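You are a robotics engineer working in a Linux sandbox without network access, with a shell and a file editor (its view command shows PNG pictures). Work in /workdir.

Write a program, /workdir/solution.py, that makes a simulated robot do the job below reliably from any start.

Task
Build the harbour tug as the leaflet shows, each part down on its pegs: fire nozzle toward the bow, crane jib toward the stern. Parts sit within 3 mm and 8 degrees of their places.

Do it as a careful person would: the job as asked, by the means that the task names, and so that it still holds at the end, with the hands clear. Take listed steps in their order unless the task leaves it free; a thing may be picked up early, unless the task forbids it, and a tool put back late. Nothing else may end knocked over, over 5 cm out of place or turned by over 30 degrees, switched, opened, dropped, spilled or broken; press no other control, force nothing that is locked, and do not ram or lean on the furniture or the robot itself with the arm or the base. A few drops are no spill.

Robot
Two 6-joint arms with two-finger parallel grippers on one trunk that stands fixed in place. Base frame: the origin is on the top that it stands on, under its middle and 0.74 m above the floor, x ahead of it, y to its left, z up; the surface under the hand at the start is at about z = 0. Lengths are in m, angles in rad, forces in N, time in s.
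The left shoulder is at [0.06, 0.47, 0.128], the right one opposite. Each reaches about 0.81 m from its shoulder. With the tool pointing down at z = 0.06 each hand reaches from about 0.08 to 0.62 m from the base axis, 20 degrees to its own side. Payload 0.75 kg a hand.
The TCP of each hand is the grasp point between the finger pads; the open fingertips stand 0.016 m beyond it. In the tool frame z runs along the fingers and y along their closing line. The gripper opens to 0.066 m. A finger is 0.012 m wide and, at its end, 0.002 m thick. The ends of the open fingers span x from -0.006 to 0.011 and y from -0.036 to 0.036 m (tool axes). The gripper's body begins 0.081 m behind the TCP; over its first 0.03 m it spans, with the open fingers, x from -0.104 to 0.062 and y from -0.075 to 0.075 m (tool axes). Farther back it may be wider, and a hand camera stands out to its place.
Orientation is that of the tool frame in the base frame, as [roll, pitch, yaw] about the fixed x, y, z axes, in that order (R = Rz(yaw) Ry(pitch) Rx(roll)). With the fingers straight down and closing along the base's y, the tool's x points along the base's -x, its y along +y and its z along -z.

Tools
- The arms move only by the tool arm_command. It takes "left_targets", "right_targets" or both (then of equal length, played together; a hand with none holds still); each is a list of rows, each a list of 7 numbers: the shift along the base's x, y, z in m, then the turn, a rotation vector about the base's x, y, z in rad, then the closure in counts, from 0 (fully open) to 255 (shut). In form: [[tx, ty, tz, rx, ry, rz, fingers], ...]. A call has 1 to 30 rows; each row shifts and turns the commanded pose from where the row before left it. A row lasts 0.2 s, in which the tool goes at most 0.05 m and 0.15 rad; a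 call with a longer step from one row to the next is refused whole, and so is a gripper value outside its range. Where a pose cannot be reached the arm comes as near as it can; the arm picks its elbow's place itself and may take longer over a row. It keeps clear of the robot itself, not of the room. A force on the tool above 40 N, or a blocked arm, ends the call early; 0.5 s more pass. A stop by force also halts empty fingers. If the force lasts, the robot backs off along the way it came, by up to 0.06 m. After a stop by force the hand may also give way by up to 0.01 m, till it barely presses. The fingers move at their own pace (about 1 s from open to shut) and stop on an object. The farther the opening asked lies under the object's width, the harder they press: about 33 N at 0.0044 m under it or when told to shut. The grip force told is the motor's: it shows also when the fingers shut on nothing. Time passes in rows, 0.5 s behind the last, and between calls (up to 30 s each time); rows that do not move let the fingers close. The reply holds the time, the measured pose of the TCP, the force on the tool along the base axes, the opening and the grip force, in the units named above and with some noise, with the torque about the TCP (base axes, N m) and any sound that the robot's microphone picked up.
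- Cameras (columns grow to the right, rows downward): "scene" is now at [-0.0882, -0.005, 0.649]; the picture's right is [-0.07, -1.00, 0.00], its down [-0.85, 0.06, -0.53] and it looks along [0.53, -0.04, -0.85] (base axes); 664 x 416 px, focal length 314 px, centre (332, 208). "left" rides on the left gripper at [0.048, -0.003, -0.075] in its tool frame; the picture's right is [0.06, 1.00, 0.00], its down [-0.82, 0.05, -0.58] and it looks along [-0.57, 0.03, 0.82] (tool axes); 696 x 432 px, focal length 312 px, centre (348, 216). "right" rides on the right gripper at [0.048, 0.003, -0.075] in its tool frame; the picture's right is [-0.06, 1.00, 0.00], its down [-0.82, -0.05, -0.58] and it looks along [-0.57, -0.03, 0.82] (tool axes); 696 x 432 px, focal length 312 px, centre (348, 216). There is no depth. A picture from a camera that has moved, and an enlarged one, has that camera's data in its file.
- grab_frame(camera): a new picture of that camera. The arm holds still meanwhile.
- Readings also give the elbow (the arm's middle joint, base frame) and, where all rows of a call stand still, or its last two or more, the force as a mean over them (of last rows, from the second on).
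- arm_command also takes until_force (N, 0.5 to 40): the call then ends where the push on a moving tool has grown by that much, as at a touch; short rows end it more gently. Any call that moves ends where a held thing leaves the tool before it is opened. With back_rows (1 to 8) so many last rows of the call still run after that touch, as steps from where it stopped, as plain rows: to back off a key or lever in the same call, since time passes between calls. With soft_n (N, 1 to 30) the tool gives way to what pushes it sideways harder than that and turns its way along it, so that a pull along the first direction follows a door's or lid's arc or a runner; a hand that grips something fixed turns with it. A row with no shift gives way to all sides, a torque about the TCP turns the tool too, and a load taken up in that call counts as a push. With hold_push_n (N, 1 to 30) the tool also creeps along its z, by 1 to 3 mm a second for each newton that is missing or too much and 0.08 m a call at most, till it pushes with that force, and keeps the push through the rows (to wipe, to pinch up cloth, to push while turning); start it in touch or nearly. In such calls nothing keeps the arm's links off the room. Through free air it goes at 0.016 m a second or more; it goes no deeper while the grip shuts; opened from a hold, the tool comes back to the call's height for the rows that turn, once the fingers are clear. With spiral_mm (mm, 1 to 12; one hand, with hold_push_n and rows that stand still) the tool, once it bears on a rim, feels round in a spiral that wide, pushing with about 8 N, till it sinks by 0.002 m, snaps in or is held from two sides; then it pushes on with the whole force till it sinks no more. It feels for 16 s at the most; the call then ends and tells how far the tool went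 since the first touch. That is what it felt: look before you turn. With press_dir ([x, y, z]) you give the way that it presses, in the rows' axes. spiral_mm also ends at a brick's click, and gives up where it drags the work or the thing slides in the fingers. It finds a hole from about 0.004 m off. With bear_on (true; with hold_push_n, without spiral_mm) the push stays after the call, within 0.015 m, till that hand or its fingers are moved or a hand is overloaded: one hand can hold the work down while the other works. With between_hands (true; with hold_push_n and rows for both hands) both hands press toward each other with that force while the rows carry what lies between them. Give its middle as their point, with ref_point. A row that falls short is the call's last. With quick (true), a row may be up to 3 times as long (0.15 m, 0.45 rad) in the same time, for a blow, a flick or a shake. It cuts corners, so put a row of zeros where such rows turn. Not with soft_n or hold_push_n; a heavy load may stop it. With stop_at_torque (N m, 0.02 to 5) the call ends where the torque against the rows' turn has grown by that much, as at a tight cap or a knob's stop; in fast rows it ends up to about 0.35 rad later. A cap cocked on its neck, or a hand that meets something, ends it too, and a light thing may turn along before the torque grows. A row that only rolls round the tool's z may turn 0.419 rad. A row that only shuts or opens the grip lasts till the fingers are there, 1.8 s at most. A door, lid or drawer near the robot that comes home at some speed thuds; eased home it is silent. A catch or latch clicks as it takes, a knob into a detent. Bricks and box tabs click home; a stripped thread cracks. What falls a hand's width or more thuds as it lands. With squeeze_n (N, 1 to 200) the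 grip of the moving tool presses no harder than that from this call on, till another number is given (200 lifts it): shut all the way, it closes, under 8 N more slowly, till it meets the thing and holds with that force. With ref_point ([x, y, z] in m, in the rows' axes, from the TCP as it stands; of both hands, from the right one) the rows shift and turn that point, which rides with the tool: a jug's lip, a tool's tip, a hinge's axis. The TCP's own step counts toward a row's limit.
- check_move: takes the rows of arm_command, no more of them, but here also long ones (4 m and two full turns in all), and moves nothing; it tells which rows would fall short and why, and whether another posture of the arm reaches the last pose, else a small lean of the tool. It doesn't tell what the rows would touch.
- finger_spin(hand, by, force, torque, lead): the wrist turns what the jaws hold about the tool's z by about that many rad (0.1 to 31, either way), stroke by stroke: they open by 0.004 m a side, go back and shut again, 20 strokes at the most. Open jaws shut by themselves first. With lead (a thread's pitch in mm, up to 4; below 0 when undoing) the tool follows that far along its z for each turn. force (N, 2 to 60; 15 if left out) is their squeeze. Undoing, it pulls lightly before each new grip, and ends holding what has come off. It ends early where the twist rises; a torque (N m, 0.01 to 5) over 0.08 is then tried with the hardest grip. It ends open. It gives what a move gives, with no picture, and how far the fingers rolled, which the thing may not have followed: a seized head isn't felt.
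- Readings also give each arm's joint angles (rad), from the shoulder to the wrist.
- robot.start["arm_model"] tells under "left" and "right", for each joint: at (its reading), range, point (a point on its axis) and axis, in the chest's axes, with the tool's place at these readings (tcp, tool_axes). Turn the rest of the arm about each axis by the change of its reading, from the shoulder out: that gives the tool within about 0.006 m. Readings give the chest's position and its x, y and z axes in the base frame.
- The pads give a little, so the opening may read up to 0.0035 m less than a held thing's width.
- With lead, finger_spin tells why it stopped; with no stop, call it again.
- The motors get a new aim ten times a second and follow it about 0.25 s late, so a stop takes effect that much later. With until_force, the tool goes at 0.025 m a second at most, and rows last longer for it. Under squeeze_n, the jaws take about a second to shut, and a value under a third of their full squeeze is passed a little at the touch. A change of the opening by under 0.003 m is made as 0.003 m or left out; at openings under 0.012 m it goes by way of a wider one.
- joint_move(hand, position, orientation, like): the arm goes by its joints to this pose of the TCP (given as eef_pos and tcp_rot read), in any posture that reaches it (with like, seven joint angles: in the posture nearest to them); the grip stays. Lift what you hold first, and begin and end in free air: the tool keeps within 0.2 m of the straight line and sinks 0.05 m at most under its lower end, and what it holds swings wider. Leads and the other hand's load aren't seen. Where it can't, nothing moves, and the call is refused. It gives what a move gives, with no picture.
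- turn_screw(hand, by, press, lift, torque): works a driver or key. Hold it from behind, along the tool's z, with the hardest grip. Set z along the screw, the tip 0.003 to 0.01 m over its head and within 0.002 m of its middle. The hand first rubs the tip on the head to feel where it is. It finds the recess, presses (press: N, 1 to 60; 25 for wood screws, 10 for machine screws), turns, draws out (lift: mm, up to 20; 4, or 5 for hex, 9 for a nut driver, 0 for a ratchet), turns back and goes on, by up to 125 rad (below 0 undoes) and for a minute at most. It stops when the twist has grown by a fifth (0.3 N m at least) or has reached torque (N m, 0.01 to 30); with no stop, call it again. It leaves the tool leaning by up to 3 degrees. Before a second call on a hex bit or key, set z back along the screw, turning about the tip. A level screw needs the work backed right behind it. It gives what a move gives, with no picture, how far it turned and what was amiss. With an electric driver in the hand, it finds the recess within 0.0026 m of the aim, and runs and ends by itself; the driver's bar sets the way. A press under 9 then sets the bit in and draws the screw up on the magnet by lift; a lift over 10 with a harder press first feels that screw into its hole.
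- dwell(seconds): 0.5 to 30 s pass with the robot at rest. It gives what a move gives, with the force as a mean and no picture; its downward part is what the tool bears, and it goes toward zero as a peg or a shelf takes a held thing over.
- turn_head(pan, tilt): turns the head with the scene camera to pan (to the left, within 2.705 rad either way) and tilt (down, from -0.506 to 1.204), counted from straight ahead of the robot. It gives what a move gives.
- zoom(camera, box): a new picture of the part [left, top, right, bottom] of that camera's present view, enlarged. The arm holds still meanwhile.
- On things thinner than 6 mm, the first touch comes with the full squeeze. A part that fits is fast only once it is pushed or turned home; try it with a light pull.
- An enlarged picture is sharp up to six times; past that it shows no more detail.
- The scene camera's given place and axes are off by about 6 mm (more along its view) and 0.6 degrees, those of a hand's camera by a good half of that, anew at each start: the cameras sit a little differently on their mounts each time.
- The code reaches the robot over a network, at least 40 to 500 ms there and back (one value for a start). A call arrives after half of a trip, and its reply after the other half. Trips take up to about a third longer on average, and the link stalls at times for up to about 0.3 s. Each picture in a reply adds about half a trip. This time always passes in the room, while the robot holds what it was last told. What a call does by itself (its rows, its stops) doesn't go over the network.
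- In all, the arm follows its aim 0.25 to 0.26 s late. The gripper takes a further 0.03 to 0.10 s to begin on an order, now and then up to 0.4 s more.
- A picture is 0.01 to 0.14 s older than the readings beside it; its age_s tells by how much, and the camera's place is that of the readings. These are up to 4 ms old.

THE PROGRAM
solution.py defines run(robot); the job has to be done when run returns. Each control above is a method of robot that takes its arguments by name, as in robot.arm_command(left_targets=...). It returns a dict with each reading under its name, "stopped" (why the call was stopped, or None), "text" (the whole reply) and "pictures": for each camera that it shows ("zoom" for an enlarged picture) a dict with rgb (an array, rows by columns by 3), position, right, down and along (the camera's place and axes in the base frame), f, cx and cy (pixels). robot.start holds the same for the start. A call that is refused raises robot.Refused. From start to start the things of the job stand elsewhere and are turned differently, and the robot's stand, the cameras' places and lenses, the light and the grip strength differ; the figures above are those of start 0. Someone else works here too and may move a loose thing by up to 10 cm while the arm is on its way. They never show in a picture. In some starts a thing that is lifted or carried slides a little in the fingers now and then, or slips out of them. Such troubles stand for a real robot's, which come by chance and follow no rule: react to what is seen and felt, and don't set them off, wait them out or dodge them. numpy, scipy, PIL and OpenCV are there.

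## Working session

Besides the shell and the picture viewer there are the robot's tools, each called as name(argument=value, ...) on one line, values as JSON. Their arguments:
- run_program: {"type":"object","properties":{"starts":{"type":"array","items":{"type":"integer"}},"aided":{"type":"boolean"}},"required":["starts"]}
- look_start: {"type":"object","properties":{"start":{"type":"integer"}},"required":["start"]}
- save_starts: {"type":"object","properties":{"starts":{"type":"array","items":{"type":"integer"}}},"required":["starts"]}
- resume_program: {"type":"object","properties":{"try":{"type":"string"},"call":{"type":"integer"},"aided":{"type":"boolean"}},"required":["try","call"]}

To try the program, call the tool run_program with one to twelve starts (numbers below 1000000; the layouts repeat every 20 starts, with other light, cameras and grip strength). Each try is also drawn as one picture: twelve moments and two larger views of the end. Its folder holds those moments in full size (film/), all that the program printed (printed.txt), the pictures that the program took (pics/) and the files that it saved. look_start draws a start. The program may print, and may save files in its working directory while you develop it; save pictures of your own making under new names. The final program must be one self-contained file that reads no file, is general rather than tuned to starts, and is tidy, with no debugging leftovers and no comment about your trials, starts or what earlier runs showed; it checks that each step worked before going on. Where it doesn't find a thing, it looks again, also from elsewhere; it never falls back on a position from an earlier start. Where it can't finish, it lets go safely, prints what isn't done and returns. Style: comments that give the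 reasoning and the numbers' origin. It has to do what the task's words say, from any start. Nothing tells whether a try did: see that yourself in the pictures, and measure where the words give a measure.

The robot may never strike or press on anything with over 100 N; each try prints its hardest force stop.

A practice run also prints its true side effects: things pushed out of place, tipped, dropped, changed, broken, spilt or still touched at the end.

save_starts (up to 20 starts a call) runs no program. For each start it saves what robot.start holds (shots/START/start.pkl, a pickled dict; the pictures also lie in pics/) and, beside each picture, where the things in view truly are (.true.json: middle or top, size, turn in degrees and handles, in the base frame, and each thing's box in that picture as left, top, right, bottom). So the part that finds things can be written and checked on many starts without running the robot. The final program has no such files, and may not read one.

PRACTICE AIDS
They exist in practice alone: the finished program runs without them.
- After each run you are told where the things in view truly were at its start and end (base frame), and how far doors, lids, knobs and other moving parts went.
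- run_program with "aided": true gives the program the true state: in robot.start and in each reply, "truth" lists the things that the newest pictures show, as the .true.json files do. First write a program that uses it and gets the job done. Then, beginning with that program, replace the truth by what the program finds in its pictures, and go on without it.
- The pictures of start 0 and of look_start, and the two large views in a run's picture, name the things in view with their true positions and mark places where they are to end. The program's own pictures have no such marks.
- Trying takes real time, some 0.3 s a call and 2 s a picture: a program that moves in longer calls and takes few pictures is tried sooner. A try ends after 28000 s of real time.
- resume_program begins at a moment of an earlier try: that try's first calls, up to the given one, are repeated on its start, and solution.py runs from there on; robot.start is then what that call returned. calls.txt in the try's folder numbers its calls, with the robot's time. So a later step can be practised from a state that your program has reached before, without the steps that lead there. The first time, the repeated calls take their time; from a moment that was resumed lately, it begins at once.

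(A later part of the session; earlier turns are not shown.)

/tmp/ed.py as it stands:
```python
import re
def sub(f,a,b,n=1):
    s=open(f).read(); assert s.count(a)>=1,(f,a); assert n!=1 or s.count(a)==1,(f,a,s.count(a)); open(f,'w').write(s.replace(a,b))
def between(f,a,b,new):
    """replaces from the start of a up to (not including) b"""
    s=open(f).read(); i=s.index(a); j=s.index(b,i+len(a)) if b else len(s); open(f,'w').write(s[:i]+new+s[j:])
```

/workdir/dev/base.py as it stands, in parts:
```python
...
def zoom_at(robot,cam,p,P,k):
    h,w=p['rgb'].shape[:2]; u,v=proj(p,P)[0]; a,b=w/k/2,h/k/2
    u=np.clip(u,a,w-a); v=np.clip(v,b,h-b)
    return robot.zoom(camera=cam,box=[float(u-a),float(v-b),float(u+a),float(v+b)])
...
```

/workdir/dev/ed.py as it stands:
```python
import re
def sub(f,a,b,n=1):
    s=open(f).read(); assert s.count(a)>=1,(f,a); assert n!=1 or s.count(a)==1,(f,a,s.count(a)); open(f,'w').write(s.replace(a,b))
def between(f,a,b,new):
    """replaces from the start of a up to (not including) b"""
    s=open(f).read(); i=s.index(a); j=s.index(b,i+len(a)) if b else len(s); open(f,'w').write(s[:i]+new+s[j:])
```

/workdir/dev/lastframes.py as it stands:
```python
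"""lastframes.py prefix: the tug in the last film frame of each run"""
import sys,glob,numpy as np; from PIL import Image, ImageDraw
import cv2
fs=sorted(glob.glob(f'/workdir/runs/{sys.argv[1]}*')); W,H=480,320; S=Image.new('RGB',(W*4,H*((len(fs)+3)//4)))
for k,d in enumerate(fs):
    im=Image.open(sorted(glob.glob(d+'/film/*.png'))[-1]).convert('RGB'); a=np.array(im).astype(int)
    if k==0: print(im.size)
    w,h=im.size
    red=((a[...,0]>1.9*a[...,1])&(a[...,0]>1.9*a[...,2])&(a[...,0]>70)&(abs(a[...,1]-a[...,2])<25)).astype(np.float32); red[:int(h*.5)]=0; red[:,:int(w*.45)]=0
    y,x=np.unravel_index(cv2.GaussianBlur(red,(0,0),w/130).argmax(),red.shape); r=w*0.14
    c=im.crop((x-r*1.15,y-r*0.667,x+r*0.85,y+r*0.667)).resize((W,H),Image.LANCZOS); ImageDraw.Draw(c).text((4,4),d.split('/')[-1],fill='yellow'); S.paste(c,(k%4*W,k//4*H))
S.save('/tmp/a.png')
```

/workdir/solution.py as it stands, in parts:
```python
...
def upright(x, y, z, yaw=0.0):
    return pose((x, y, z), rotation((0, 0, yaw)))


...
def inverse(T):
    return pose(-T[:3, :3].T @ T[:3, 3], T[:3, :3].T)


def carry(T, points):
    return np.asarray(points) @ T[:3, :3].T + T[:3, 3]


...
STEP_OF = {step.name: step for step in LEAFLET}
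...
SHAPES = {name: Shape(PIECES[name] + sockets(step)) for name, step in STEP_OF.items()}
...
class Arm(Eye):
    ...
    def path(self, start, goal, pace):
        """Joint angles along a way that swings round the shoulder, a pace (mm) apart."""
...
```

View /tmp/b.png

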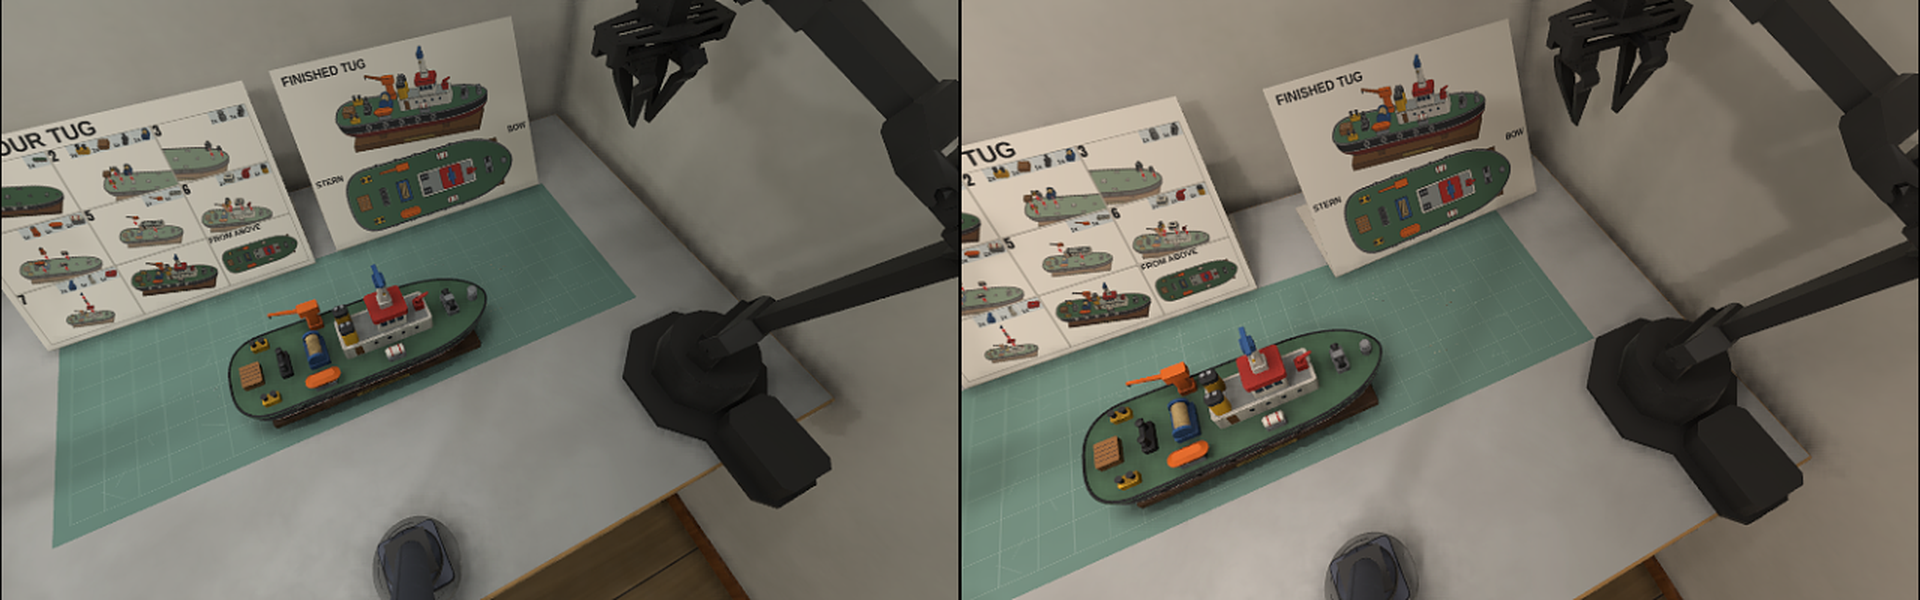

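```bash
cd /workdir; cat > dev/measure_end.py <<'EOF'
"""development only: measures the built tug from the aid's truth"""
import sys,math,json; sys.path[:0]=['/workdir']
import numpy as np
def run(robot):
    import final as F
    seen={}
    things=[]
    for pan in (-0.2,0.1):
        r=robot.turn_head(pan=pan,tilt=0.95); t=robot.grab_frame(camera='scene')['truth']
        t=t['things'] if isinstance(t,dict) else t
        if len(t)>len(things): things=t
    json.dump(things,open('truth.json','w'))
    hull=[t for t in things if t['name']=='tug hull'][0]; H=F.upright(*(1000*np.array(hull['centre'][:2])),66,hull['yaw']*F.DEG)
    seat={}; out=[]
    for s in F.LEAFLET: seat[s]=np.array(s.place,float)+(seat[F.STEP_OF[s.support]] if s.support!='hull' else 0)
    for s in F.LEAFLET:
        c=[t for t in things if t['name'].endswith(s.name) or (s.name=='radar' and 'radar' in t['name']) or (s.name=='mast' and 'mast' in t['name'])]
        if not c: out.append(s.name+' UNSEEN'); continue
        want=seat[s]+F.SHAPES[s.name].middle*(1,1,0)
        d,t=min(((F.carry(F.inverse(H),[1000*t['centre'][0],1000*t['centre'][1],1000*t['foot_top_z'][0]])-want,t) for t in c),key=lambda x:np.linalg.norm(x[0]))
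        per=360 if s.name in F.ONE_WAY else 180
        yaw=0 if s.name=='capstan' else (t['yaw']-hull['yaw']+per/2)%per-per/2
        out.append('%s %.1f/%.0f/%.0f/%s'%(s.name,np.hypot(*d[:2]),d[2],yaw,t['tilt']))
    print('mm level / mm up / yaw / tilt:','; '.join(out))
EOF
printf "import sys; sys.path[:0]=['/workdir','/workdir/dev']\nfrom measure_end import run\n" > solution.py
```

```text
(no output)
```

resume_program(try="031_start206", call=782, aided=true)

```text
start 206: the program ran to its end; ended at 1170 s after 4 calls; force stops 0; side effects: none; picture: runs/032_start206/film.png
truly, at the start (base frame, m): tug hull middle [0.249, -0.117, 0.037], turned -92.0 degrees; deckhouse middle [0.398, 0.092, 0.017], turned -76.0 degrees; towing winch middle [0.313, -0.441, 0.015], turned -110.0 degrees; towing post middle [0.174, 0.135, 0.014], turned -52.0 degrees; deck hatch middle [0.431, -0.543, 0.006], turned -158.0 degrees; anchor windlass middle [0.146, 0.045, 0.012], turned -18.0 degrees; capstan middle [0.289, -0.543, 0.011], turned -8.0 degrees; bollard middle [0.073, 0.05, 0.01], turned 176.0 degrees; bollard middle [0.115, -0.207, 0.01], turned 11.0 degrees; life raft middle [0.422, -0.135, 0.011], turned -177.0 degrees; life raft middle [0.242, 0.197, 0.011], turned 48.0 degrees; lifeboat middle [0.247, -0.506, 0.012], turned 76.0 degrees; crane post middle [0.107, -0.105, 0.022], turned 29.0 degrees; crane jib middle [0.332, 0.205, 0.012], turned -137.0 degrees; smoke stack middle [0.081, 0.345, 0.02], turned 48.0 degrees; smoke stack middle [0.436, -0.395, 0.02], turned 126.0 degrees
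truly, at the end (base frame, m): tug hull middle [0.25, -0.117, 0.037], turned -92.0 degrees; deckhouse middle [0.249, -0.147, 0.083], turned -92.0 degrees; towing winch middle [0.253, -0.048, 0.081], turned 88.0 degrees; towing post middle [0.254, -0.003, 0.08], turned -92.0 degrees; deck hatch middle [0.256, 0.04, 0.072], turned -92.0 degrees; anchor windlass middle [0.245, -0.247, 0.078], turned -92.0 degrees; capstan middle [0.244, -0.285, 0.077], turned -128.0 degrees; bollard middle [0.211, 0.024, 0.076], turned -92.0 degrees; bollard middle [0.299, 0.021, 0.076], turned -92.0 degrees; life raft middle [0.297, -0.149, 0.077], turned -92.0 degrees; life raft middle [0.201, -0.146, 0.077], turned 88.0 degrees; lifeboat middle [0.204, -0.045, 0.078], turned -92.0 degrees; crane post middle [0.3, -0.059, 0.088], turned -92.0 degrees; crane jib middle [0.301, -0.041, 0.114], turned -92.0 degrees; smoke stack middle [0.236, -0.097, 0.112], turned -92.0 degrees; smoke stack middle [0.266, -0.097, 0.112], turned -92.0 degrees
mm level / mm up / yaw / tilt: bollard 0.4/0/0/0; bollard 0.5/0/0/0; deck hatch 1.0/0/0/0; towing post 0.1/0/0/0; towing winch 1.1/0/0/0; capstan 0.2/0/0/0; anchor windlass 0.5/0/0/0; crane post 0.3/0/0/0; lifeboat 0.6/0/0/0; life raft 0.4/0/0/0; life raft 0.7/0/0/0; deckhouse 0.1/0/0/0; crane jib 0.6/0/0/0; wheelhouse UNSEEN; fire nozzle UNSEEN; smoke stack 0.6/0/0/0; smoke stack 0.6/0/0/0; roof UNSEEN; mast UNSEEN; radar UNSEEN
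```

```bash
cd /workdir; ./py - <<'EOF'
import sys; sys.path[:0]=['/workdir/dev']
from ed import *
sub('dev/measure_end.py',"    json.dump(","""    from base import zoom_at
    hull=[t for t in things if t['name']=='tug hull'][0]; H=F.upright(*(1000*np.array(hull['centre'][:2])),66,hull['yaw']*F.DEG)
    p=robot.grab_frame(camera='scene')['pictures']['scene']
    for at in ((40,0,90),(84,0,40),(40,0,40)):
        t=zoom_at(robot,'scene',p,F.carry(H,at)/1000,8).get('truth') or []
        t=t['things'] if isinstance(t,dict) else t
        print('zoom lists',len(t))
        things=things+[x for x in t if x['name'] not in {y['name'] for y in things}]
    json.dump(""")
EOF
```

```text
(no output)
```

resume_program(try="031_start206", call=782, aided=true)

```text
start 206: the program ran to its end; ended at 1171 s after 8 calls; force stops 0; side effects: none; picture: runs/033_start206/film.png
truly, at the start (base frame, m): tug hull middle [0.249, -0.117, 0.037], turned -92.0 degrees; deckhouse middle [0.398, 0.092, 0.017], turned -76.0 degrees; towing winch middle [0.313, -0.441, 0.015], turned -110.0 degrees; towing post middle [0.174, 0.135, 0.014], turned -52.0 degrees; deck hatch middle [0.431, -0.543, 0.006], turned -158.0 degrees; anchor windlass middle [0.146, 0.045, 0.012], turned -18.0 degrees; capstan middle [0.289, -0.543, 0.011], turned -8.0 degrees; bollard middle [0.073, 0.05, 0.01], turned 176.0 degrees; bollard middle [0.115, -0.207, 0.01], turned 11.0 degrees; life raft middle [0.422, -0.135, 0.011], turned -177.0 degrees; life raft middle [0.242, 0.197, 0.011], turned 48.0 degrees; lifeboat middle [0.247, -0.506, 0.012], turned 76.0 degrees; crane post middle [0.107, -0.105, 0.022], turned 29.0 degrees; crane jib middle [0.332, 0.205, 0.012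], turned -137.0 degrees; smoke stack middle [0.081, 0.345, 0.02], turned 48.0 degrees; smoke stack middle [0.436, -0.395, 0.02], turned 126.0 degrees
truly, at the end (base frame, m): tug hull middle [0.25, -0.117, 0.037], turned -92.0 degrees; deckhouse middle [0.249, -0.147, 0.083], turned -92.0 degrees; towing winch middle [0.253, -0.048, 0.081], turned 88.0 degrees; towing post middle [0.254, -0.003, 0.08], turned -92.0 degrees; deck hatch middle [0.256, 0.04, 0.072], turned -92.0 degrees; anchor windlass middle [0.245, -0.247, 0.078], turned -92.0 degrees; capstan middle [0.244, -0.285, 0.077], turned -128.0 degrees; bollard middle [0.211, 0.024, 0.076], turned -92.0 degrees; bollard middle [0.299, 0.021, 0.076], turned -92.0 degrees; life raft middle [0.297, -0.149, 0.077], turned -92.0 degrees; life raft middle [0.201, -0.146, 0.077], turned 88.0 degrees; lifeboat middle [0.204, -0.045, 0.078], turned -92.0 degrees; crane post middle [0.3, -0.059, 0.088], turned -92.0 degrees; crane jib middle [0.301, -0.041, 0.114], turned -92.0 degrees; smoke stack middle [0.236, -0.097, 0.112], turned -92.0 degrees; smoke stack middle [0.266, -0.097, 0.112], turned -92.0 degrees
zoom lists 16
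zoom lists 16
zoom lists 16
mm level / mm up / yaw / tilt: bollard 0.4/0/0/0; bollard 0.5/0/0/0; deck hatch 1.0/0/0/0; towing post 0.1/0/0/0; towing winch 1.1/0/0/0; capstan 0.2/0/0/0; anchor windlass 0.5/0/0/0; crane post 0.3/0/0/0; lifeboat 0.6/0/0/0; life raft 0.4/0/0/0; life raft 0.7/0/0/0; deckhouse 0.1/0/0/0; crane jib 0.6/0/0/0; wheelhouse UNSEEN; fire nozzle UNSEEN; smoke stack 0.6/0/0/0; smoke stack 0.6/0/0/0; roof UNSEEN; mast UNSEEN; radar UNSEEN
```

```bash
cd /workdir; ./py - <<'EOF'
import sys; sys.path[:0]=['/workdir/dev']
from ed import *
between('dev/measure_end.py',"    from base import zoom_at","    json.dump(","""    bow=np.sign(math.sin([t for t in things if t['name']=='tug hull'][0]['yaw']*F.DEG))
    for pan in np.arange(0.9,2.3,0.15)*bow:
        robot.turn_head(pan=float(pan),tilt=0.95); t=robot.grab_frame(camera='scene').get('truth') or []
        t=t['things'] if isinstance(t,dict) else t
        things=things+[x for x in t if x['name'] not in {y['name'] for y in things}]
""")
EOF
```

```text
(no output)
```

resume_program(try="031_start206", call=782, aided=true)

```text
start 206: the program ran to its end; ended at 1188 s after 24 calls; force stops 0; side effects: none; picture: runs/034_start206/film.png
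truly, at the start (base frame, m): tug hull middle [0.249, -0.117, 0.037], turned -92.0 degrees; deckhouse middle [0.398, 0.092, 0.017], turned -76.0 degrees; towing winch middle [0.313, -0.441, 0.015], turned -110.0 degrees; towing post middle [0.174, 0.135, 0.014], turned -52.0 degrees; deck hatch middle [0.431, -0.543, 0.006], turned -158.0 degrees; anchor windlass middle [0.146, 0.045, 0.012], turned -18.0 degrees; capstan middle [0.289, -0.543, 0.011], turned -8.0 degrees; bollard middle [0.073, 0.05, 0.01], turned 176.0 degrees; bollard middle [0.115, -0.207, 0.01], turned 11.0 degrees; life raft middle [0.422, -0.135, 0.011], turned -177.0 degrees; life raft middle [0.242, 0.197, 0.011], turned 48.0 degrees; lifeboat middle [0.247, -0.506, 0.012], turned 76.0 degrees; crane post middle [0.107, -0.105, 0.022], turned 29.0 degrees; crane jib middle [0.332, 0.205, 0.012], turned -137.0 degrees; smoke stack middle [0.081, 0.345, 0.02], turned 48.0 degrees; smoke stack middle [0.436, -0.395, 0.02], turned 126.0 degrees
truly, at the end (base frame, m): tug hull middle [0.25, -0.117, 0.037], turned -92.0 degrees; deckhouse middle [0.249, -0.147, 0.083], turned -92.0 degrees; anchor windlass middle [0.245, -0.247, 0.078], turned -92.0 degrees; capstan middle [0.244, -0.285, 0.077], turned -128.0 degrees; life raft middle [0.297, -0.149, 0.077], turned -92.0 degrees; fire nozzle middle [0.247, -0.206, 0.105], turned -92.0 degrees; wheelhouse middle [0.249, -0.157, 0.108], turned 88.0 degrees; wheelhouse roof middle [0.249, -0.156, 0.126], turned -92.0 degrees; mast middle [0.249, -0.156, 0.153], turned -92.0 degrees; thumb nut middle [0.236, 0.555, 0.053], turned -90.0 degrees; stained film middle [0.276, 0.43, 0.005], turned 2.0 degrees; vat wall middle [0.236, 0.645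, 0.04], turned -90.0 degrees; tug picture middle [0.574, -0.369, 0.133], turned -91.0 degrees; seal frame middle [0.236, 0.645, 0.022], turned -90.0 degrees; new film middle [0.236, 0.645, 0.014], turned -90.0 degrees; vat foot middle [0.236, 0.645, 0.025], turned -90.0 degrees
mm level / mm up / yaw / tilt: bollard 0.4/0/0/0; bollard 0.5/0/0/0; deck hatch 1.0/0/0/0; towing post 0.1/0/0/0; towing winch 1.1/0/0/0; capstan 0.2/0/0/0; anchor windlass 0.5/0/0/0; crane post 0.3/0/0/0; lifeboat 0.6/0/0/0; life raft 0.4/0/0/0; life raft 0.7/0/0/0; deckhouse 0.1/0/0/0; crane jib 0.6/0/0/0; wheelhouse 0.4/0/0/0; fire nozzle 0.3/0/0/0; smoke stack 0.6/0/0/0; smoke stack 0.6/0/0/0; roof 1.1/0/0/0; mast 1.1/0/0/0; radar 0.4/0/0/0
```

```bash
cd /workdir; cp final.py solution.py; cmp solution.py runs/031_start200/solution.py && echo same
```

```text
same
```

run_program(starts=[212,213,214,215,216,217,218,219,224,229,234,237])

```text
start 212: the program ran to its end; ended at 1063 s after 908 calls; force stops 0; side effects: none; picture: runs/035_start212/film.png
truly, at the start (base frame, m): tug hull middle [0.238, -0.171, 0.037], turned -91.0 degrees; deckhouse middle [0.396, 0.054, 0.017], turned -65.0 degrees; towing winch middle [0.083, -0.152, 0.015], turned -37.0 degrees; towing post middle [0.115, 0.126, 0.014], turned -128.0 degrees; deck hatch middle [0.321, -0.561, 0.006], turned 65.0 degrees; anchor windlass middle [0.312, 0.206, 0.012], turned -28.0 degrees; capstan middle [0.413, -0.438, 0.011], turned -68.0 degrees; bollard middle [0.106, 0.07, 0.01], turned -45.0 degrees; bollard middle [0.124, -0.321, 0.01], turned -153.0 degrees; life raft middle [0.353, -0.203, 0.011], turned 42.0 degrees; life raft middle [0.17, 0.108, 0.011], turned -149.0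 degrees; lifeboat middle [0.096, -0.245, 0.012], turned 24.0 degrees; crane post middle [0.42, -0.064, 0.022], turned -126.0 degrees; crane jib middle [0.429, -0.147, 0.012], turned 48.0 degrees; smoke stack middle [0.375, 0.182, 0.02], turned 17.0 degrees; smoke stack middle [0.402, -0.308, 0.02], turned 171.0 degrees
truly, at the end (base frame, m): tug hull middle [0.239, -0.169, 0.037], turned -91.0 degrees; deckhouse middle [0.239, -0.199, 0.083], turned -91.0 degrees; towing winch middle [0.24, -0.099, 0.081], turned 89.0 degrees; towing post middle [0.24, -0.055, 0.08], turned -91.0 degrees; deck hatch middle [0.241, -0.011, 0.072], turned 89.0 degrees; anchor windlass middle [0.238, -0.299, 0.078], turned 89.0 degrees; capstan middle [0.237, -0.337, 0.077], turned 23.0 degrees; bollard middle [0.197, -0.029, 0.076], turned 89.0 degrees; bollard middle [0.284, -0.03, 0.076], turned 89.0 degrees; life raft middle [0.287, -0.199, 0.077], turned -91.0 degrees; life raft middle [0.191, -0.198, 0.077], turned 89.0 degrees; lifeboat middle [0.192, -0.098, 0.078], turned -91.0 degrees; crane post middle [0.288, -0.109, 0.088], turned 89.0 degrees; crane jib middle [0.288, -0.091, 0.114], turned -90.0 degrees; smoke stack middle [0.225, -0.149, 0.112], turned -90.0 degrees; smoke stack middle [0.255, -0.149, 0.112], turned -91.0 degrees
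The tug is built.

start 213: the program ran to its end; ended at 1554 s after 1085 calls; force stops 2, the hardest at 41 N; side effects: none; picture: runs/035_start213/film.png
truly, at the start (base frame, m): tug hull middle [0.311, -0.151, 0.037], turned -91.0 degrees; deckhouse middle [0.458, -0.101, 0.017], turned 60.0 degrees; towing winch middle [0.182, -0.6, 0.015], turned 21.0 degrees; towing post middle [0.183, 0.157, 0.014], turned -86.0 degrees; deck hatch middle [0.387, -0.51, 0.006], turned 173.0 degrees; anchor windlass middle [0.473, 0.045, 0.012], turned -8.0 degrees; capstan middle [0.217, -0.18, 0.011], turned -178.0 degrees; bollard middle [0.438, 0.17, 0.01], turned -60.0 degrees; bollard middle [0.299, -0.431, 0.01], turned 53.0 degrees; life raft middle [0.494, -0.476, 0.011], turned 167.0 degrees; life raft middle [0.344, 0.148, 0.011], turned -43.0 degrees; lifeboat middle [0.095, -0.341, 0.012], turned 34.0 degrees; crane post middle [0.313, 0.199, 0.022], turned -72.0 degrees; crane jib middle [0.367, 0.087, 0.012], turned 28.0 degrees; smoke stack middle [0.095, 0.071, 0.02], turned 28.0 degrees; smoke stack middle [0.305, -0.473, 0.02], turned 87.0 degrees
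truly, at the end (base frame, m): tug hull middle [0.312, -0.152, 0.037], turned -91.0 degrees; deckhouse middle [0.311, -0.182, 0.083], turned -91.0 degrees; towing winch middle [0.313, -0.082, 0.081], turned -91.0 degrees; towing post middle [0.314, -0.037, 0.08], turned -91.0 degrees; deck hatch middle [0.315, 0.006, 0.072], turned 89.0 degrees; anchor windlass middle [0.309, -0.281, 0.078], turned 89.0 degrees; capstan middle [0.308, -0.319, 0.077], turned -138.0 degrees; bollard middle [0.271, -0.011, 0.076], turned -91.0 degrees; bollard middle [0.358, -0.012, 0.076], turned -91.0 degrees; life raft middle [0.359, -0.182, 0.077], turned -91.0 degrees; life raft middle [0.263, -0.18, 0.077], turned -91.0 degrees; lifeboat middle [0.265, -0.08, 0.078], turned -91.0 degrees; crane post middle [0.361, -0.092, 0.088], turned -91.0 degrees; crane jib middle [0.361, -0.074, 0.114], turned -91.0 degrees; smoke stack middle [0.297, -0.131, 0.112], turned 89.0 degrees; smoke stack middle [0.327, -0.132, 0.112], turned -91.0 degrees
Setback: the fingers haven't got the capstan by its sides.
Setback: the capstan is no longer there.
Setback: the right arm was stopped: stopped in row 8 (right hand): the force on the tool passed its limit at 41 N (the readings are from after the stop); the commanded pose is now the measured one.
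Setback: the capstan doesn't lie as it seemed to.
Setback: the right arm was stopped: stopped in row 7 (right hand): the force on the tool passed its limit at 40 N (the readings are from after the stop); the commanded pose is now the measured one.
The tug is built.

start 214: the program ran to its end; ended at 1351 s after 1083 calls; force stops 1, the hardest at 40 N; side effects: none; picture: runs/035_start214/film.png
truly, at the start (base frame, m): tug hull middle [0.298, -0.036, 0.037], turned -88.0 degrees; deckhouse middle [0.453, 0.265, 0.017], turned -90.0 degrees; towing winch middle [0.442, -0.192, 0.015], turned 117.0 degrees; towing post middle [0.245, 0.349, 0.014], turned -124.0 degrees; deck hatch middle [0.458, -0.12, 0.006], turned -165.0 degrees; anchor windlass middle [0.459, -0.041, 0.012], turned -127.0 degrees; capstan middle [0.186, -0.12, 0.011], turned 49.0 degrees; bollard middle [0.42, 0.143, 0.01], turned -76.0 degrees; bollard middle [0.25, -0.339, 0.01], turned -152.0 degrees; life raft middle [0.453, -0.327, 0.011], turned 58.0 degrees; life raft middle [0.179, 0.24, 0.011], turned -158.0 degrees; lifeboat middle [0.304, -0.511, 0.012], turned 112.0 degrees; crane post middle [0.474, 0.161, 0.022], turned 18.0 degrees; crane jib middle [0.426, 0.399, 0.012], turned 148.0 degrees; smoke stack middle [0.166, 0.141, 0.02], turned -134.0 degrees; smoke stack middle [0.088, -0.087, 0.02], turned 11.0 degrees
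truly, at the end (base frame, m): tug hull middle [0.298, -0.037, 0.037], turned -88.0 degrees; deckhouse middle [0.299, -0.067, 0.083], turned -88.0 degrees; towing winch middle [0.295, 0.033, 0.081], turned 91.0 degrees; towing post middle [0.294, 0.077, 0.08], turned -88.0 degrees; deck hatch middle [0.293, 0.121, 0.072], turned -88.0 degrees; anchor windlass middle [0.301, -0.167, 0.078], turned 92.0 degrees; capstan middle [0.303, -0.204, 0.077], turned -75.0 degrees; bollard middle [0.337, 0.105, 0.076], turned 92.0 degrees; bollard middle [0.25, 0.102, 0.076], turned 92.0 degrees; life raft middle [0.347, -0.066, 0.077], turned -88.0 degrees; life raft middle [0.25, -0.068, 0.077], turned -89.0 degrees; lifeboat middle [0.248, 0.032, 0.078], turned -88.0 degrees; crane post middle [0.344, 0.025, 0.088], turned -89.0 degrees; crane jib middle [0.343, 0.043, 0.114], turned -88.0 degrees; smoke stack middle [0.283, -0.018, 0.112], turned -88.0 degrees; smoke stack middle [0.313, -0.016, 0.112], turned -89.0 degrees
Setback: the life raft is no longer there.
Setback: the right arm was stopped: stopped in row 2 (right hand): the force on the tool passed its limit at 40 N (the readings are from after the stop); the commanded pose is now the measured one.
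Setback: the left arm was stopped: stopped in row 4 (left hand): the held thing left the tool; the commanded pose is now the measured one.
The tug is built.

start 215: the program ran to its end; ended at 1091 s after 844 calls; force stops 0; side effects: none; picture: runs/035_start215/film.png
truly, at the start (base frame, m): tug hull middle [0.251, -0.04, 0.037], turned -90.0 degrees; deckhouse middle [0.401, 0.306, 0.017], turned 38.0 degrees; towing winch middle [0.378, -0.435, 0.015], turned -32.0 degrees; towing post middle [0.237, 0.312, 0.014], turned 115.0 degrees; deck hatch middle [0.154, -0.295, 0.006], turned 23.0 degrees; anchor windlass middle [0.363, 0.008, 0.012], turned 96.0 degrees; capstan middle [0.1, -0.123, 0.011], turned -176.0 degrees; bollard middle [0.447, 0.032, 0.01], turned 154.0 degrees; bollard middle [0.427, -0.305, 0.01], turned -105.0 degrees; life raft middle [0.427, -0.206, 0.011], turned -9.0 degrees; life raft middle [0.189, 0.431, 0.011], turned 94.0 degrees; lifeboat middle [0.221, -0.318, 0.012], turned -110.0 degrees; crane post middle [0.377, 0.189, 0.022], turned -109.0 degrees; crane jib middle [0.383, 0.427, 0.012], turned 5.0 degrees; smoke stack middle [0.404, -0.046, 0.02], turned -57.0 degrees; smoke stack middle [0.11, -0.351, 0.02], turned -12.0 degrees
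truly, at the end (base frame, m): tug hull middle [0.251, -0.039, 0.037], turned -90.0 degrees; deckhouse middle [0.251, -0.069, 0.083], turned -90.0 degrees; towing winch middle [0.252, 0.031, 0.081], turned 90.0 degrees; towing post middle [0.251, 0.075, 0.08], turned -90.0 degrees; deck hatch middle [0.252, 0.119, 0.072], turned -90.0 degrees; anchor windlass middle [0.251, -0.169, 0.078], turned -90.0 degrees; capstan middle [0.251, -0.207, 0.077], turned 23.0 degrees; bollard middle [0.296, 0.101, 0.076], turned -90.0 degrees; bollard middle [0.208, 0.101, 0.076], turned 90.0 degrees; life raft middle [0.3, -0.069, 0.077], turned 90.0 degrees; life raft middle [0.203, -0.069, 0.077], turned -90.0 degrees; lifeboat middle [0.203, 0.031, 0.078], turned 90.0 degrees; crane post middle [0.299, 0.021, 0.088], turned -91.0 degrees; crane jib middle [0.299, 0.039, 0.114], turned -91.0 degrees; smoke stack middle [0.267, -0.019, 0.112], turned -90.0 degrees; smoke stack middle [0.236, -0.018, 0.112], turned 90.0 degrees
The tug is built.

start 216: the program ran to its end; ended at 1238 s after 970 calls; force stops 0; side effects: none; picture: runs/035_start216/film.png
truly, at the start (base frame, m): tug hull middle [0.292, -0.239, 0.037], turned -89.0 degrees; deckhouse middle [0.447, 0.102, 0.017], turned 114.0 degrees; towing winch middle [0.229, -0.561, 0.015], turned -87.0 degrees; towing post middle [0.091, -0.086, 0.014], turned 22.0 degrees; deck hatch middle [0.369, -0.509, 0.006], turned -122.0 degrees; anchor windlass middle [0.177, 0.207, 0.012], turned 54.0 degrees; capstan middle [0.459, -0.612, 0.011], turned -135.0 degrees; bollard middle [0.405, 0.208, 0.01], turned 24.0 degrees; bollard middle [0.207, -0.619, 0.01], turned -135.0 degrees; life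 raft middle [0.297, -0.479, 0.011], turned -83.0 degrees; life raft middle [0.234, 0.15, 0.011], turned -80.0 degrees; lifeboat middle [0.451, -0.438, 0.012], turned 100.0 degrees; crane post middle [0.273, 0.189, 0.022], turned -138.0 degrees; crane jib middle [0.466, -0.101, 0.012], turned -58.0 degrees; smoke stack middle [0.17, -0.114, 0.02], turned -153.0 degrees; smoke stack middle [0.541, -0.281, 0.02], turned 175.0 degrees
truly, at the end (base frame, m): tug hull middle [0.293, -0.239, 0.037], turned -89.0 degrees; deckhouse middle [0.293, -0.269, 0.083], turned -89.0 degrees; towing winch middle [0.292, -0.169, 0.081], turned -89.0 degrees; towing post middle [0.291, -0.125, 0.08], turned 91.0 degrees; deck hatch middle [0.29, -0.081, 0.072], turned 91.0 degrees; anchor windlass middle [0.295, -0.369, 0.078], turned -89.0 degrees; capstan middle [0.296, -0.407, 0.077], turned 6.0 degrees; bollard middle [0.246, -0.1, 0.076], turned 91.0 degrees; bollard middle [0.334, -0.098, 0.076], turned -89.0 degrees; life raft middle [0.341, -0.268, 0.077], turned 91.0 degrees; life raft middle [0.245, -0.27, 0.077], turned 91.0 degrees; lifeboat middle [0.243, -0.17, 0.078], turned 91.0 degrees; crane post middle [0.34, -0.178, 0.088], turned -89.0 degrees; crane jib middle [0.34, -0.16, 0.114], turned -89.0 degrees; smoke stack middle [0.308, -0.218, 0.112], turned 91.0 degrees; smoke stack middle [0.278, -0.219, 0.112], turned -90.0 degrees
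The tug is built.

start 217: the program ran to its end; ended at 1407 s after 921 calls; force stops 0; side effects: none; picture: runs/035_start217/film.png
truly, at the start (base frame, m): tug hull middle [0.282, -0.052, 0.037], turned -89.0 degrees; deckhouse middle [0.383, 0.235, 0.017], turned -71.0 degrees; towing winch middle [0.262, -0.295, 0.015], turned 167.0 degrees; towing post middle [0.185, 0.345, 0.014], turned -117.0 degrees; deck hatch middle [0.474, -0.216, 0.006], turned 166.0 degrees; anchor windlass middle [0.481, 0.048, 0.012], turned 35.0 degrees; capstan middle [0.225, -0.368, 0.011], turned 56.0 degrees; bollard middle [0.086, 0.154, 0.01], turned -39.0 degrees; bollard middle [0.123, -0.267, 0.01], turned -32.0 degrees; life raft middle [0.502, -0.336, 0.011], turned 71.0 degrees; life raft middle [0.083, 0.345, 0.011], turned -31.0 degrees; lifeboat middle [0.333, -0.324, 0.012], turned -147.0 degrees; crane post middle [0.236, 0.248, 0.022], turned 64.0 degrees; crane jib middle [0.385, -0.006, 0.012], turned -102.0 degrees; smoke stack middle [0.118, -0.056, 0.02], turned -175.0 degrees; smoke stack middle [0.38, -0.259, 0.02], turned -70.0 degrees
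truly, at the end (base frame, m): tug hull middle [0.283, -0.051, 0.037], turned -90.0 degrees; deckhouse middle [0.283, -0.081, 0.083], turned -90.0 degrees; towing winch middle [0.282, 0.019, 0.081], turned -89.0 degrees; towing post middle [0.281, 0.063, 0.08], turned -90.0 degrees; deck hatch middle [0.281, 0.107, 0.072], turned -90.0 degrees; anchor windlass middle [0.284, -0.181, 0.078], turned -89.0 degrees; capstan middle [0.284, -0.219, 0.077], turned -79.0 degrees; bollard middle [0.325, 0.09, 0.076], turned -90.0 degrees; bollard middle [0.237, 0.088, 0.076], turned 91.0 degrees; life raft middle [0.331, -0.08, 0.077], turned -90.0 degrees; life raft middle [0.235, -0.082, 0.077], turned -89.0 degrees; lifeboat middle [0.234, 0.018, 0.078], turned 91.0 degrees; crane post middle [0.33, 0.009, 0.088], turned 91.0 degrees; crane jib middle [0.33, 0.027, 0.114], turned -89.0 degrees; smoke stack middle [0.268, -0.031, 0.112], turned 90.0 degrees; smoke stack middle [0.297, -0.03, 0.112], turned 91.0 degrees
Setback: the bollard is no longer there.
The tug is built.

start 218: the program ran to its end; ended at 1431 s after 901 calls; force stops 0; side effects: none; picture: runs/035_start218/film.png
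truly, at the start (base frame, m): tug hull middle [0.344, -0.166, 0.037], turned -90.0 degrees; deckhouse middle [0.369, 0.167, 0.017], turned -9.0 degrees; towing winch middle [0.295, -0.484, 0.015], turned 168.0 degrees; towing post middle [0.433, 0.073, 0.014], turned -152.0 degrees; deck hatch middle [0.315, -0.544, 0.006], turned -97.0 degrees; anchor windlass middle [0.453, -0.166, 0.012], turned 99.0 degrees; capstan middle [0.373, -0.43, 0.011], turned -39.0 degrees; bollard middle [0.4, 0.316, 0.01], turned 101.0 degrees; bollard middle [0.46, -0.417, 0.01], turned -141.0 degrees; life raft middle [0.34, -0.445, 0.011], turned -90.0 degrees; life raft middle [0.172, -0.014, 0.011], turned -20.0 degrees; lifeboat middle [0.382, -0.5, 0.012], turned 153.0 degrees; crane post middle [0.151, -0.179, 0.022], turned -103.0 degrees; crane jib middle [0.462, 0.323, 0.012], turned 174.0 degrees; smoke stack middle [0.443, 0.006, 0.02], turned 137.0 degrees; smoke stack middle [0.202, -0.355, 0.02], turned -30.0 degrees
truly, at the end (base frame, m): tug hull middle [0.345, -0.165, 0.037], turned -90.0 degrees; deckhouse middle [0.345, -0.194, 0.083], turned -90.0 degrees; towing winch middle [0.345, -0.094, 0.081], turned 90.0 degrees; towing post middle [0.344, -0.05, 0.08], turned 90.0 degrees; deck hatch middle [0.344, -0.007, 0.072], turned 90.0 degrees; anchor windlass middle [0.345, -0.295, 0.078], turned -90.0 degrees; capstan middle [0.345, -0.332, 0.077], turned -141.0 degrees; bollard middle [0.3, -0.025, 0.076], turned 90.0 degrees; bollard middle [0.388, -0.024, 0.076], turned -90.0 degrees; life raft middle [0.392, -0.195, 0.077], turned 90.0 degrees; life raft middle [0.296, -0.195, 0.077], turned -90.0 degrees; lifeboat middle [0.296, -0.095, 0.078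], turned 90.0 degrees; crane post middle [0.393, -0.104, 0.088], turned 90.0 degrees; crane jib middle [0.393, -0.086, 0.114], turned -90.0 degrees; smoke stack middle [0.33, -0.144, 0.112], turned 90.0 degrees; smoke stack middle [0.36, -0.144, 0.112], turned -90.0 degrees
Setback: the right arm was stopped: stopped in row 6 (right hand): the held thing left the tool; the commanded pose is now the measured one.
The tug is built.

start 219: the program ran to its end; ended at 1299 s after 827 calls; force stops 0; side effects: none; picture: runs/035_start219/film.png
truly, at the start (base frame, m): tug hull middle [0.301, -0.24, 0.037], turned -90.0 degrees; deckhouse middle [0.189, 0.054, 0.017], turned 34.0 degrees; towing winch middle [0.385, -0.618, 0.015], turned 95.0 degrees; towing post middle [0.202, 0.175, 0.014], turned 55.0 degrees; deck hatch middle [0.164, -0.672, 0.006], turned 77.0 degrees; anchor windlass middle [0.375, 0.173, 0.012], turned 130.0 degrees; capstan middle [0.392, -0.18, 0.011], turned -94.0 degrees; bollard middle [0.337, 0.113, 0.01], turned 161.0 degrees; bollard middle [0.412, -0.505, 0.01], turned 60.0 degrees; life raft middle [0.238, -0.499, 0.011], turned -3.0 degrees; life raft middle [0.424, -0.136, 0.011], turned -39.0 degrees; lifeboat middle [0.349, -0.719, 0.012], turned 138.0 degrees; crane post middle [0.363, 0.236, 0.022], turned -20.0 degrees; crane jib middle [0.154, -0.164, 0.012], turned 39.0 degrees; smoke stack middle [0.321, -0.022, 0.02], turned -98.0 degrees; smoke stack middle [0.225, -0.606, 0.02], turned -38.0 degrees
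truly, at the end (base frame, m): tug hull middle [0.302, -0.24, 0.037], turned -90.0 degrees; deckhouse middle [0.302, -0.27, 0.083], turned -90.0 degrees; towing winch middle [0.302, -0.17, 0.081], turned -90.0 degrees; towing post middle [0.302, -0.126, 0.08], turned -90.0 degrees; deck hatch middle [0.301, -0.082, 0.072], turned 90.0 degrees; anchor windlass middle [0.302, -0.37, 0.078], turned -90.0 degrees; capstan middle [0.301, -0.408, 0.077], turned -170.0 degrees; bollard middle [0.258, -0.1, 0.076], turned 90.0 degrees; bollard middle [0.346, -0.1, 0.076], turned -90.0 degrees; life raft middle [0.35, -0.27, 0.077], turned -90.0 degrees; life raft middle [0.254, -0.27, 0.077], turned -90.0 degrees; lifeboat middle [0.253, -0.17, 0.078], turned -90.0 degrees; crane post middle [0.35, -0.18, 0.088], turned 91.0 degrees; crane jib middle [0.349, -0.162, 0.114], turned -89.0 degrees; smoke stack middle [0.287, -0.219, 0.112], turned 90.0 degrees; smoke stack middle [0.317, -0.22, 0.112], turned -90.0 degrees
Setback: there is no room to grip the roof.
The tug is built.

start 224: the program ran to its end; ended at 1692 s after 1413 calls; force stops 0; side effects: none; picture: runs/035_start224/film.png
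truly, at the start (base frame, m): tug hull middle [0.307, -0.165, 0.037], turned 91.0 degrees; deckhouse middle [0.399, 0.163, 0.017], turned -69.0 degrees; towing winch middle [0.383, -0.456, 0.015], turned -70.0 degrees; towing post middle [0.473, -0.041, 0.014], turned 99.0 degrees; deck hatch middle [0.548, -0.16, 0.006], turned -158.0 degrees; anchor windlass middle [0.29, 0.306, 0.012], turned -46.0 degrees; capstan middle [0.17, -0.279, 0.011], turned 159.0 degrees; bollard middle [0.431, 0.051, 0.01], turned -153.0 degrees; bollard middle [0.493, -0.158, 0.01], turned -117.0 degrees; life raft middle [0.3, -0.496, 0.011], turned -169.0 degrees; life raft middle [0.4, 0.268, 0.011], turned -140.0 degrees; lifeboat middle [0.18, -0.541, 0.012], turned 75.0 degrees; crane post middle [0.181, -0.071, 0.022], turned -85.0 degrees; crane jib middle [0.278, 0.237, 0.012], turned 175.0 degrees; smoke stack middle [0.492, -0.092, 0.02], turned 168.0 degrees; smoke stack middle [0.109, -0.164, 0.02], turned -175.0 degrees
truly, at the end (base frame, m): tug hull middle [0.308, -0.166, 0.037], turned 90.0 degrees; deckhouse middle [0.308, -0.136, 0.083], turned 91.0 degrees; towing winch middle [0.308, -0.236, 0.081], turned -90.0 degrees; towing post middle [0.309, -0.28, 0.08], turned 90.0 degrees; deck hatch middle [0.309, -0.324, 0.072], turned -90.0 degrees; anchor windlass middle [0.307, -0.037, 0.078], turned -90.0 degrees; capstan middle [0.307, 0.002, 0.077], turned -6.0 degrees; bollard middle [0.352, -0.306, 0.076], turned -90.0 degrees; bollard middle [0.265, -0.307, 0.076], turned -90.0 degrees; life raft middle [0.26, -0.136, 0.077], turned 90.0 degrees; life raft middle [0.356, -0.136, 0.077], turned -90.0 degrees; lifeboat middle [0.356, -0.236, 0.078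], turned 90.0 degrees; crane post middle [0.26, -0.226, 0.088], turned -90.0 degrees; crane jib middle [0.26, -0.244, 0.114], turned 90.0 degrees; smoke stack middle [0.324, -0.186, 0.112], turned 91.0 degrees; smoke stack middle [0.294, -0.186, 0.112], turned 91.0 degrees
Setback: the capstan is no longer there.
Setback: the right arm was stopped: out of reach.
The tug is built.

start 229: the program ran to its end; ended at 1323 s after 869 calls; force stops 0; side effects: none; picture: runs/035_start229/film.png
truly, at the start (base frame, m): tug hull middle [0.309, -0.169, 0.037], turned -94.0 degrees; deckhouse middle [0.31, 0.189, 0.017], turned -10.0 degrees; towing winch middle [0.466, -0.368, 0.015], turned -45.0 degrees; towing post middle [0.204, 0.277, 0.014], turned 76.0 degrees; deck hatch middle [0.471, -0.243, 0.006], turned 110.0 degrees; anchor windlass middle [0.043, 0.087, 0.012], turned -11.0 degrees; capstan middle [0.26, -0.448, 0.011], turned -124.0 degrees; bollard middle [0.172, 0.086, 0.01], turned 172.0 degrees; bollard middle [0.459, -0.584, 0.01], turned 94.0 degrees; life raft middle [0.261, -0.393, 0.011], turned 61.0 degrees; life raft middle [0.248, 0.062, 0.011], turned -115.0 degrees; lifeboat middle [0.165, -0.247, 0.012], turned -168.0 degrees; crane post middle [0.453, -0.069, 0.022], turned 68.0 degrees; crane jib middle [0.335, 0.334, 0.012], turned -15.0 degrees; smoke stack middle [0.402, 0.077, 0.02], turned -157.0 degrees; smoke stack middle [0.362, -0.5, 0.02], turned 18.0 degrees
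truly, at the end (base frame, m): tug hull middle [0.309, -0.168, 0.037], turned -94.0 degrees; deckhouse middle [0.307, -0.198, 0.083], turned -94.0 degrees; towing winch middle [0.315, -0.098, 0.081], turned 86.0 degrees; towing post middle [0.318, -0.054, 0.08], turned -94.0 degrees; deck hatch middle [0.321, -0.011, 0.072], turned -95.0 degrees; anchor windlass middle [0.299, -0.298, 0.078], turned -94.0 degrees; capstan middle [0.296, -0.336, 0.077], turned 124.0 degrees; bollard middle [0.276, -0.025, 0.076], turned 86.0 degrees; bollard middle [0.364, -0.032, 0.076], turned -94.0 degrees; life raft middle [0.355, -0.202, 0.077], turned -94.0 degrees; life raft middle [0.259, -0.194, 0.077], turned -94.0 degrees; lifeboat middle [0.267, -0.094, 0.078], turned 86.0 degrees; crane post middle [0.362, -0.112, 0.088], turned 85.0 degrees; crane jib middle [0.363, -0.094, 0.114], turned -94.0 degrees; smoke stack middle [0.296, -0.146, 0.112], turned -94.0 degrees; smoke stack middle [0.326, -0.149, 0.112], turned -95.0 degrees
The tug is built.

start 234: the program ran to its end; ended at 1442 s after 926 calls; force stops 0; side effects: none; picture: runs/035_start234/film.png
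truly, at the start (base frame, m): tug hull middle [0.298, -0.036, 0.037], turned -88.0 degrees; deckhouse middle [0.453, 0.265, 0.017], turned -90.0 degrees; towing winch middle [0.442, -0.192, 0.015], turned 117.0 degrees; towing post middle [0.245, 0.349, 0.014], turned -124.0 degrees; deck hatch middle [0.458, -0.12, 0.006], turned -165.0 degrees; anchor windlass middle [0.459, -0.041, 0.012], turned -127.0 degrees; capstan middle [0.186, -0.12, 0.011], turned 49.0 degrees; bollard middle [0.42, 0.143, 0.01], turned -76.0 degrees; bollard middle [0.25, -0.339, 0.01], turned -152.0 degrees; life raft middle [0.453, -0.327, 0.011], turned 58.0 degrees; life raft middle [0.179, 0.24, 0.011], turned -158.0 degrees; lifeboat middle [0.304, -0.511, 0.012], turned 112.0 degrees; crane post middle [0.474, 0.161, 0.022], turned 18.0 degrees; crane jib middle [0.426, 0.399, 0.012], turned 148.0 degrees; smoke stack middle [0.166, 0.141, 0.02], turned -134.0 degrees; smoke stack middle [0.088, -0.087, 0.02], turned 11.0 degrees
truly, at the end (base frame, m): tug hull middle [0.298, -0.036, 0.037], turned -88.0 degrees; deckhouse middle [0.299, -0.066, 0.083], turned -88.0 degrees; towing winch middle [0.296, 0.034, 0.081], turned 92.0 degrees; towing post middle [0.295, 0.078, 0.08], turned -88.0 degrees; deck hatch middle [0.294, 0.122, 0.072], turned -88.0 degrees; anchor windlass middle [0.302, -0.166, 0.078], turned 92.0 degrees; capstan middle [0.302, -0.204, 0.077], turned -125.0 degrees; bollard middle [0.338, 0.106, 0.076], turned 92.0 degrees; bollard middle [0.25, 0.102, 0.076], turned 92.0 degrees; life raft middle [0.347, -0.065, 0.077], turned -89.0 degrees; life raft middle [0.251, -0.068, 0.077], turned -88.0 degrees; lifeboat middle [0.248, 0.033, 0.078],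 turned -88.0 degrees; crane post middle [0.344, 0.025, 0.088], turned -88.0 degrees; crane jib middle [0.344, 0.043, 0.114], turned -88.0 degrees; smoke stack middle [0.282, -0.017, 0.112], turned -88.0 degrees; smoke stack middle [0.313, -0.015, 0.112], turned -88.0 degrees
Setback: the towing post is no longer there.
The tug is built.

start 237: the program ran to its end; ended at 1385 s after 849 calls; force stops 0; side effects: none; picture: runs/035_start237/film.png
truly, at the start (base frame, m): tug hull middle [0.282, -0.052, 0.037], turned -89.0 degrees; deckhouse middle [0.383, 0.235, 0.017], turned -72.0 degrees; towing winch middle [0.261, -0.295, 0.015], turned 167.0 degrees; towing post middle [0.185, 0.345, 0.014], turned -117.0 degrees; deck hatch middle [0.474, -0.216, 0.006], turned 166.0 degrees; anchor windlass middle [0.481, 0.047, 0.012], turned 35.0 degrees; capstan middle [0.225, -0.368, 0.011], turned 56.0 degrees; bollard middle [0.086, 0.154, 0.01], turned -39.0 degrees; bollard middle [0.122, -0.267, 0.01], turned -32.0 degrees; life raft middle [0.501, -0.337, 0.011], turned 71.0 degrees; life raft middle [0.083, 0.345, 0.011], turned -31.0 degrees; lifeboat middle [0.333, -0.324, 0.012], turned -147.0 degrees; crane post middle [0.237, 0.248, 0.022], turned 64.0 degrees; crane jib middle [0.385, -0.006, 0.012], turned -102.0 degrees; smoke stack middle [0.118, -0.057, 0.02], turned -175.0 degrees; smoke stack middle [0.38, -0.259, 0.02], turned -70.0 degrees
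truly, at the end (base frame, m): tug hull middle [0.282, -0.052, 0.037], turned -89.0 degrees; deckhouse middle [0.283, -0.081, 0.083], turned -89.0 degrees; towing winch middle [0.282, 0.019, 0.081], turned -89.0 degrees; towing post middle [0.281, 0.063, 0.08], turned -89.0 degrees; deck hatch middle [0.281, 0.107, 0.072], turned -89.0 degrees; anchor windlass middle [0.283, -0.182, 0.078], turned -89.0 degrees; capstan middle [0.284, -0.22, 0.077], turned -81.0 degrees; bollard middle [0.325, 0.089, 0.076], turned 91.0 degrees; bollard middle [0.237, 0.088, 0.076], turned 91.0 degrees; life raft middle [0.33, -0.081, 0.077], turned -89.0 degrees; life raft middle [0.235, -0.082, 0.077], turned 91.0 degrees; lifeboat middle [0.234, 0.018, 0.078], turned 90.0 degrees; crane post middle [0.33, 0.009, 0.088], turned 90.0 degrees; crane jib middle [0.33, 0.027, 0.114], turned -90.0 degrees; smoke stack middle [0.267, -0.031, 0.112], turned 91.0 degrees; smoke stack middle [0.297, -0.031, 0.112], turned 91.0 degrees
The tug is built.
```

```bash
cd /workdir; ./py - <<'EOF'
import sys; sys.path[:0]=['/workdir/dev']
from ed import *
sub('dev/lastframes.py',"red[:int(h*.5)]=0; red[:,:int(w*.45)]=0","red[:int(h*.42)]=0; red[:,:int(w*.2)]=0")
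EOF
./py dev/lastframes.py 035; head -c 600 runs/035_start213/pics/$(ls runs/035_start213/pics | grep json | sed -n 50p); echo; grep -v "arm_command$\|check_move$\|zoom$\|grab_frame$\|turn_head$" runs/035_start213/calls.txt runs/035_start214/calls.txt
```

```text
(640, 400)
{"position": [0.3148, -0.1455, 0.2522], "right": [0.9931, -0.0863, 0.0791], "down": [-0.1166, -0.7931, 0.598], "along": [0.0112, -0.6031, -0.7977], "f": 311.8, "cx": 348.0, "cy": 216.0, "age_s": 0.098}
runs/035_start213/calls.txt:1 0.9 s joint_move
runs/035_start213/calls.txt:2 1.8 s joint_move
runs/035_start213/calls.txt:360 579.0 s joint_move
runs/035_start213/calls.txt:547 760.8 s joint_move
runs/035_start214/calls.txt:1 0.9 s joint_move
runs/035_start214/calls.txt:2 1.8 s joint_move
runs/035_start214/calls.txt:786 990.4 s joint_move
runs/035_start214/calls.txt:1039 1287.8 s joint_move
```

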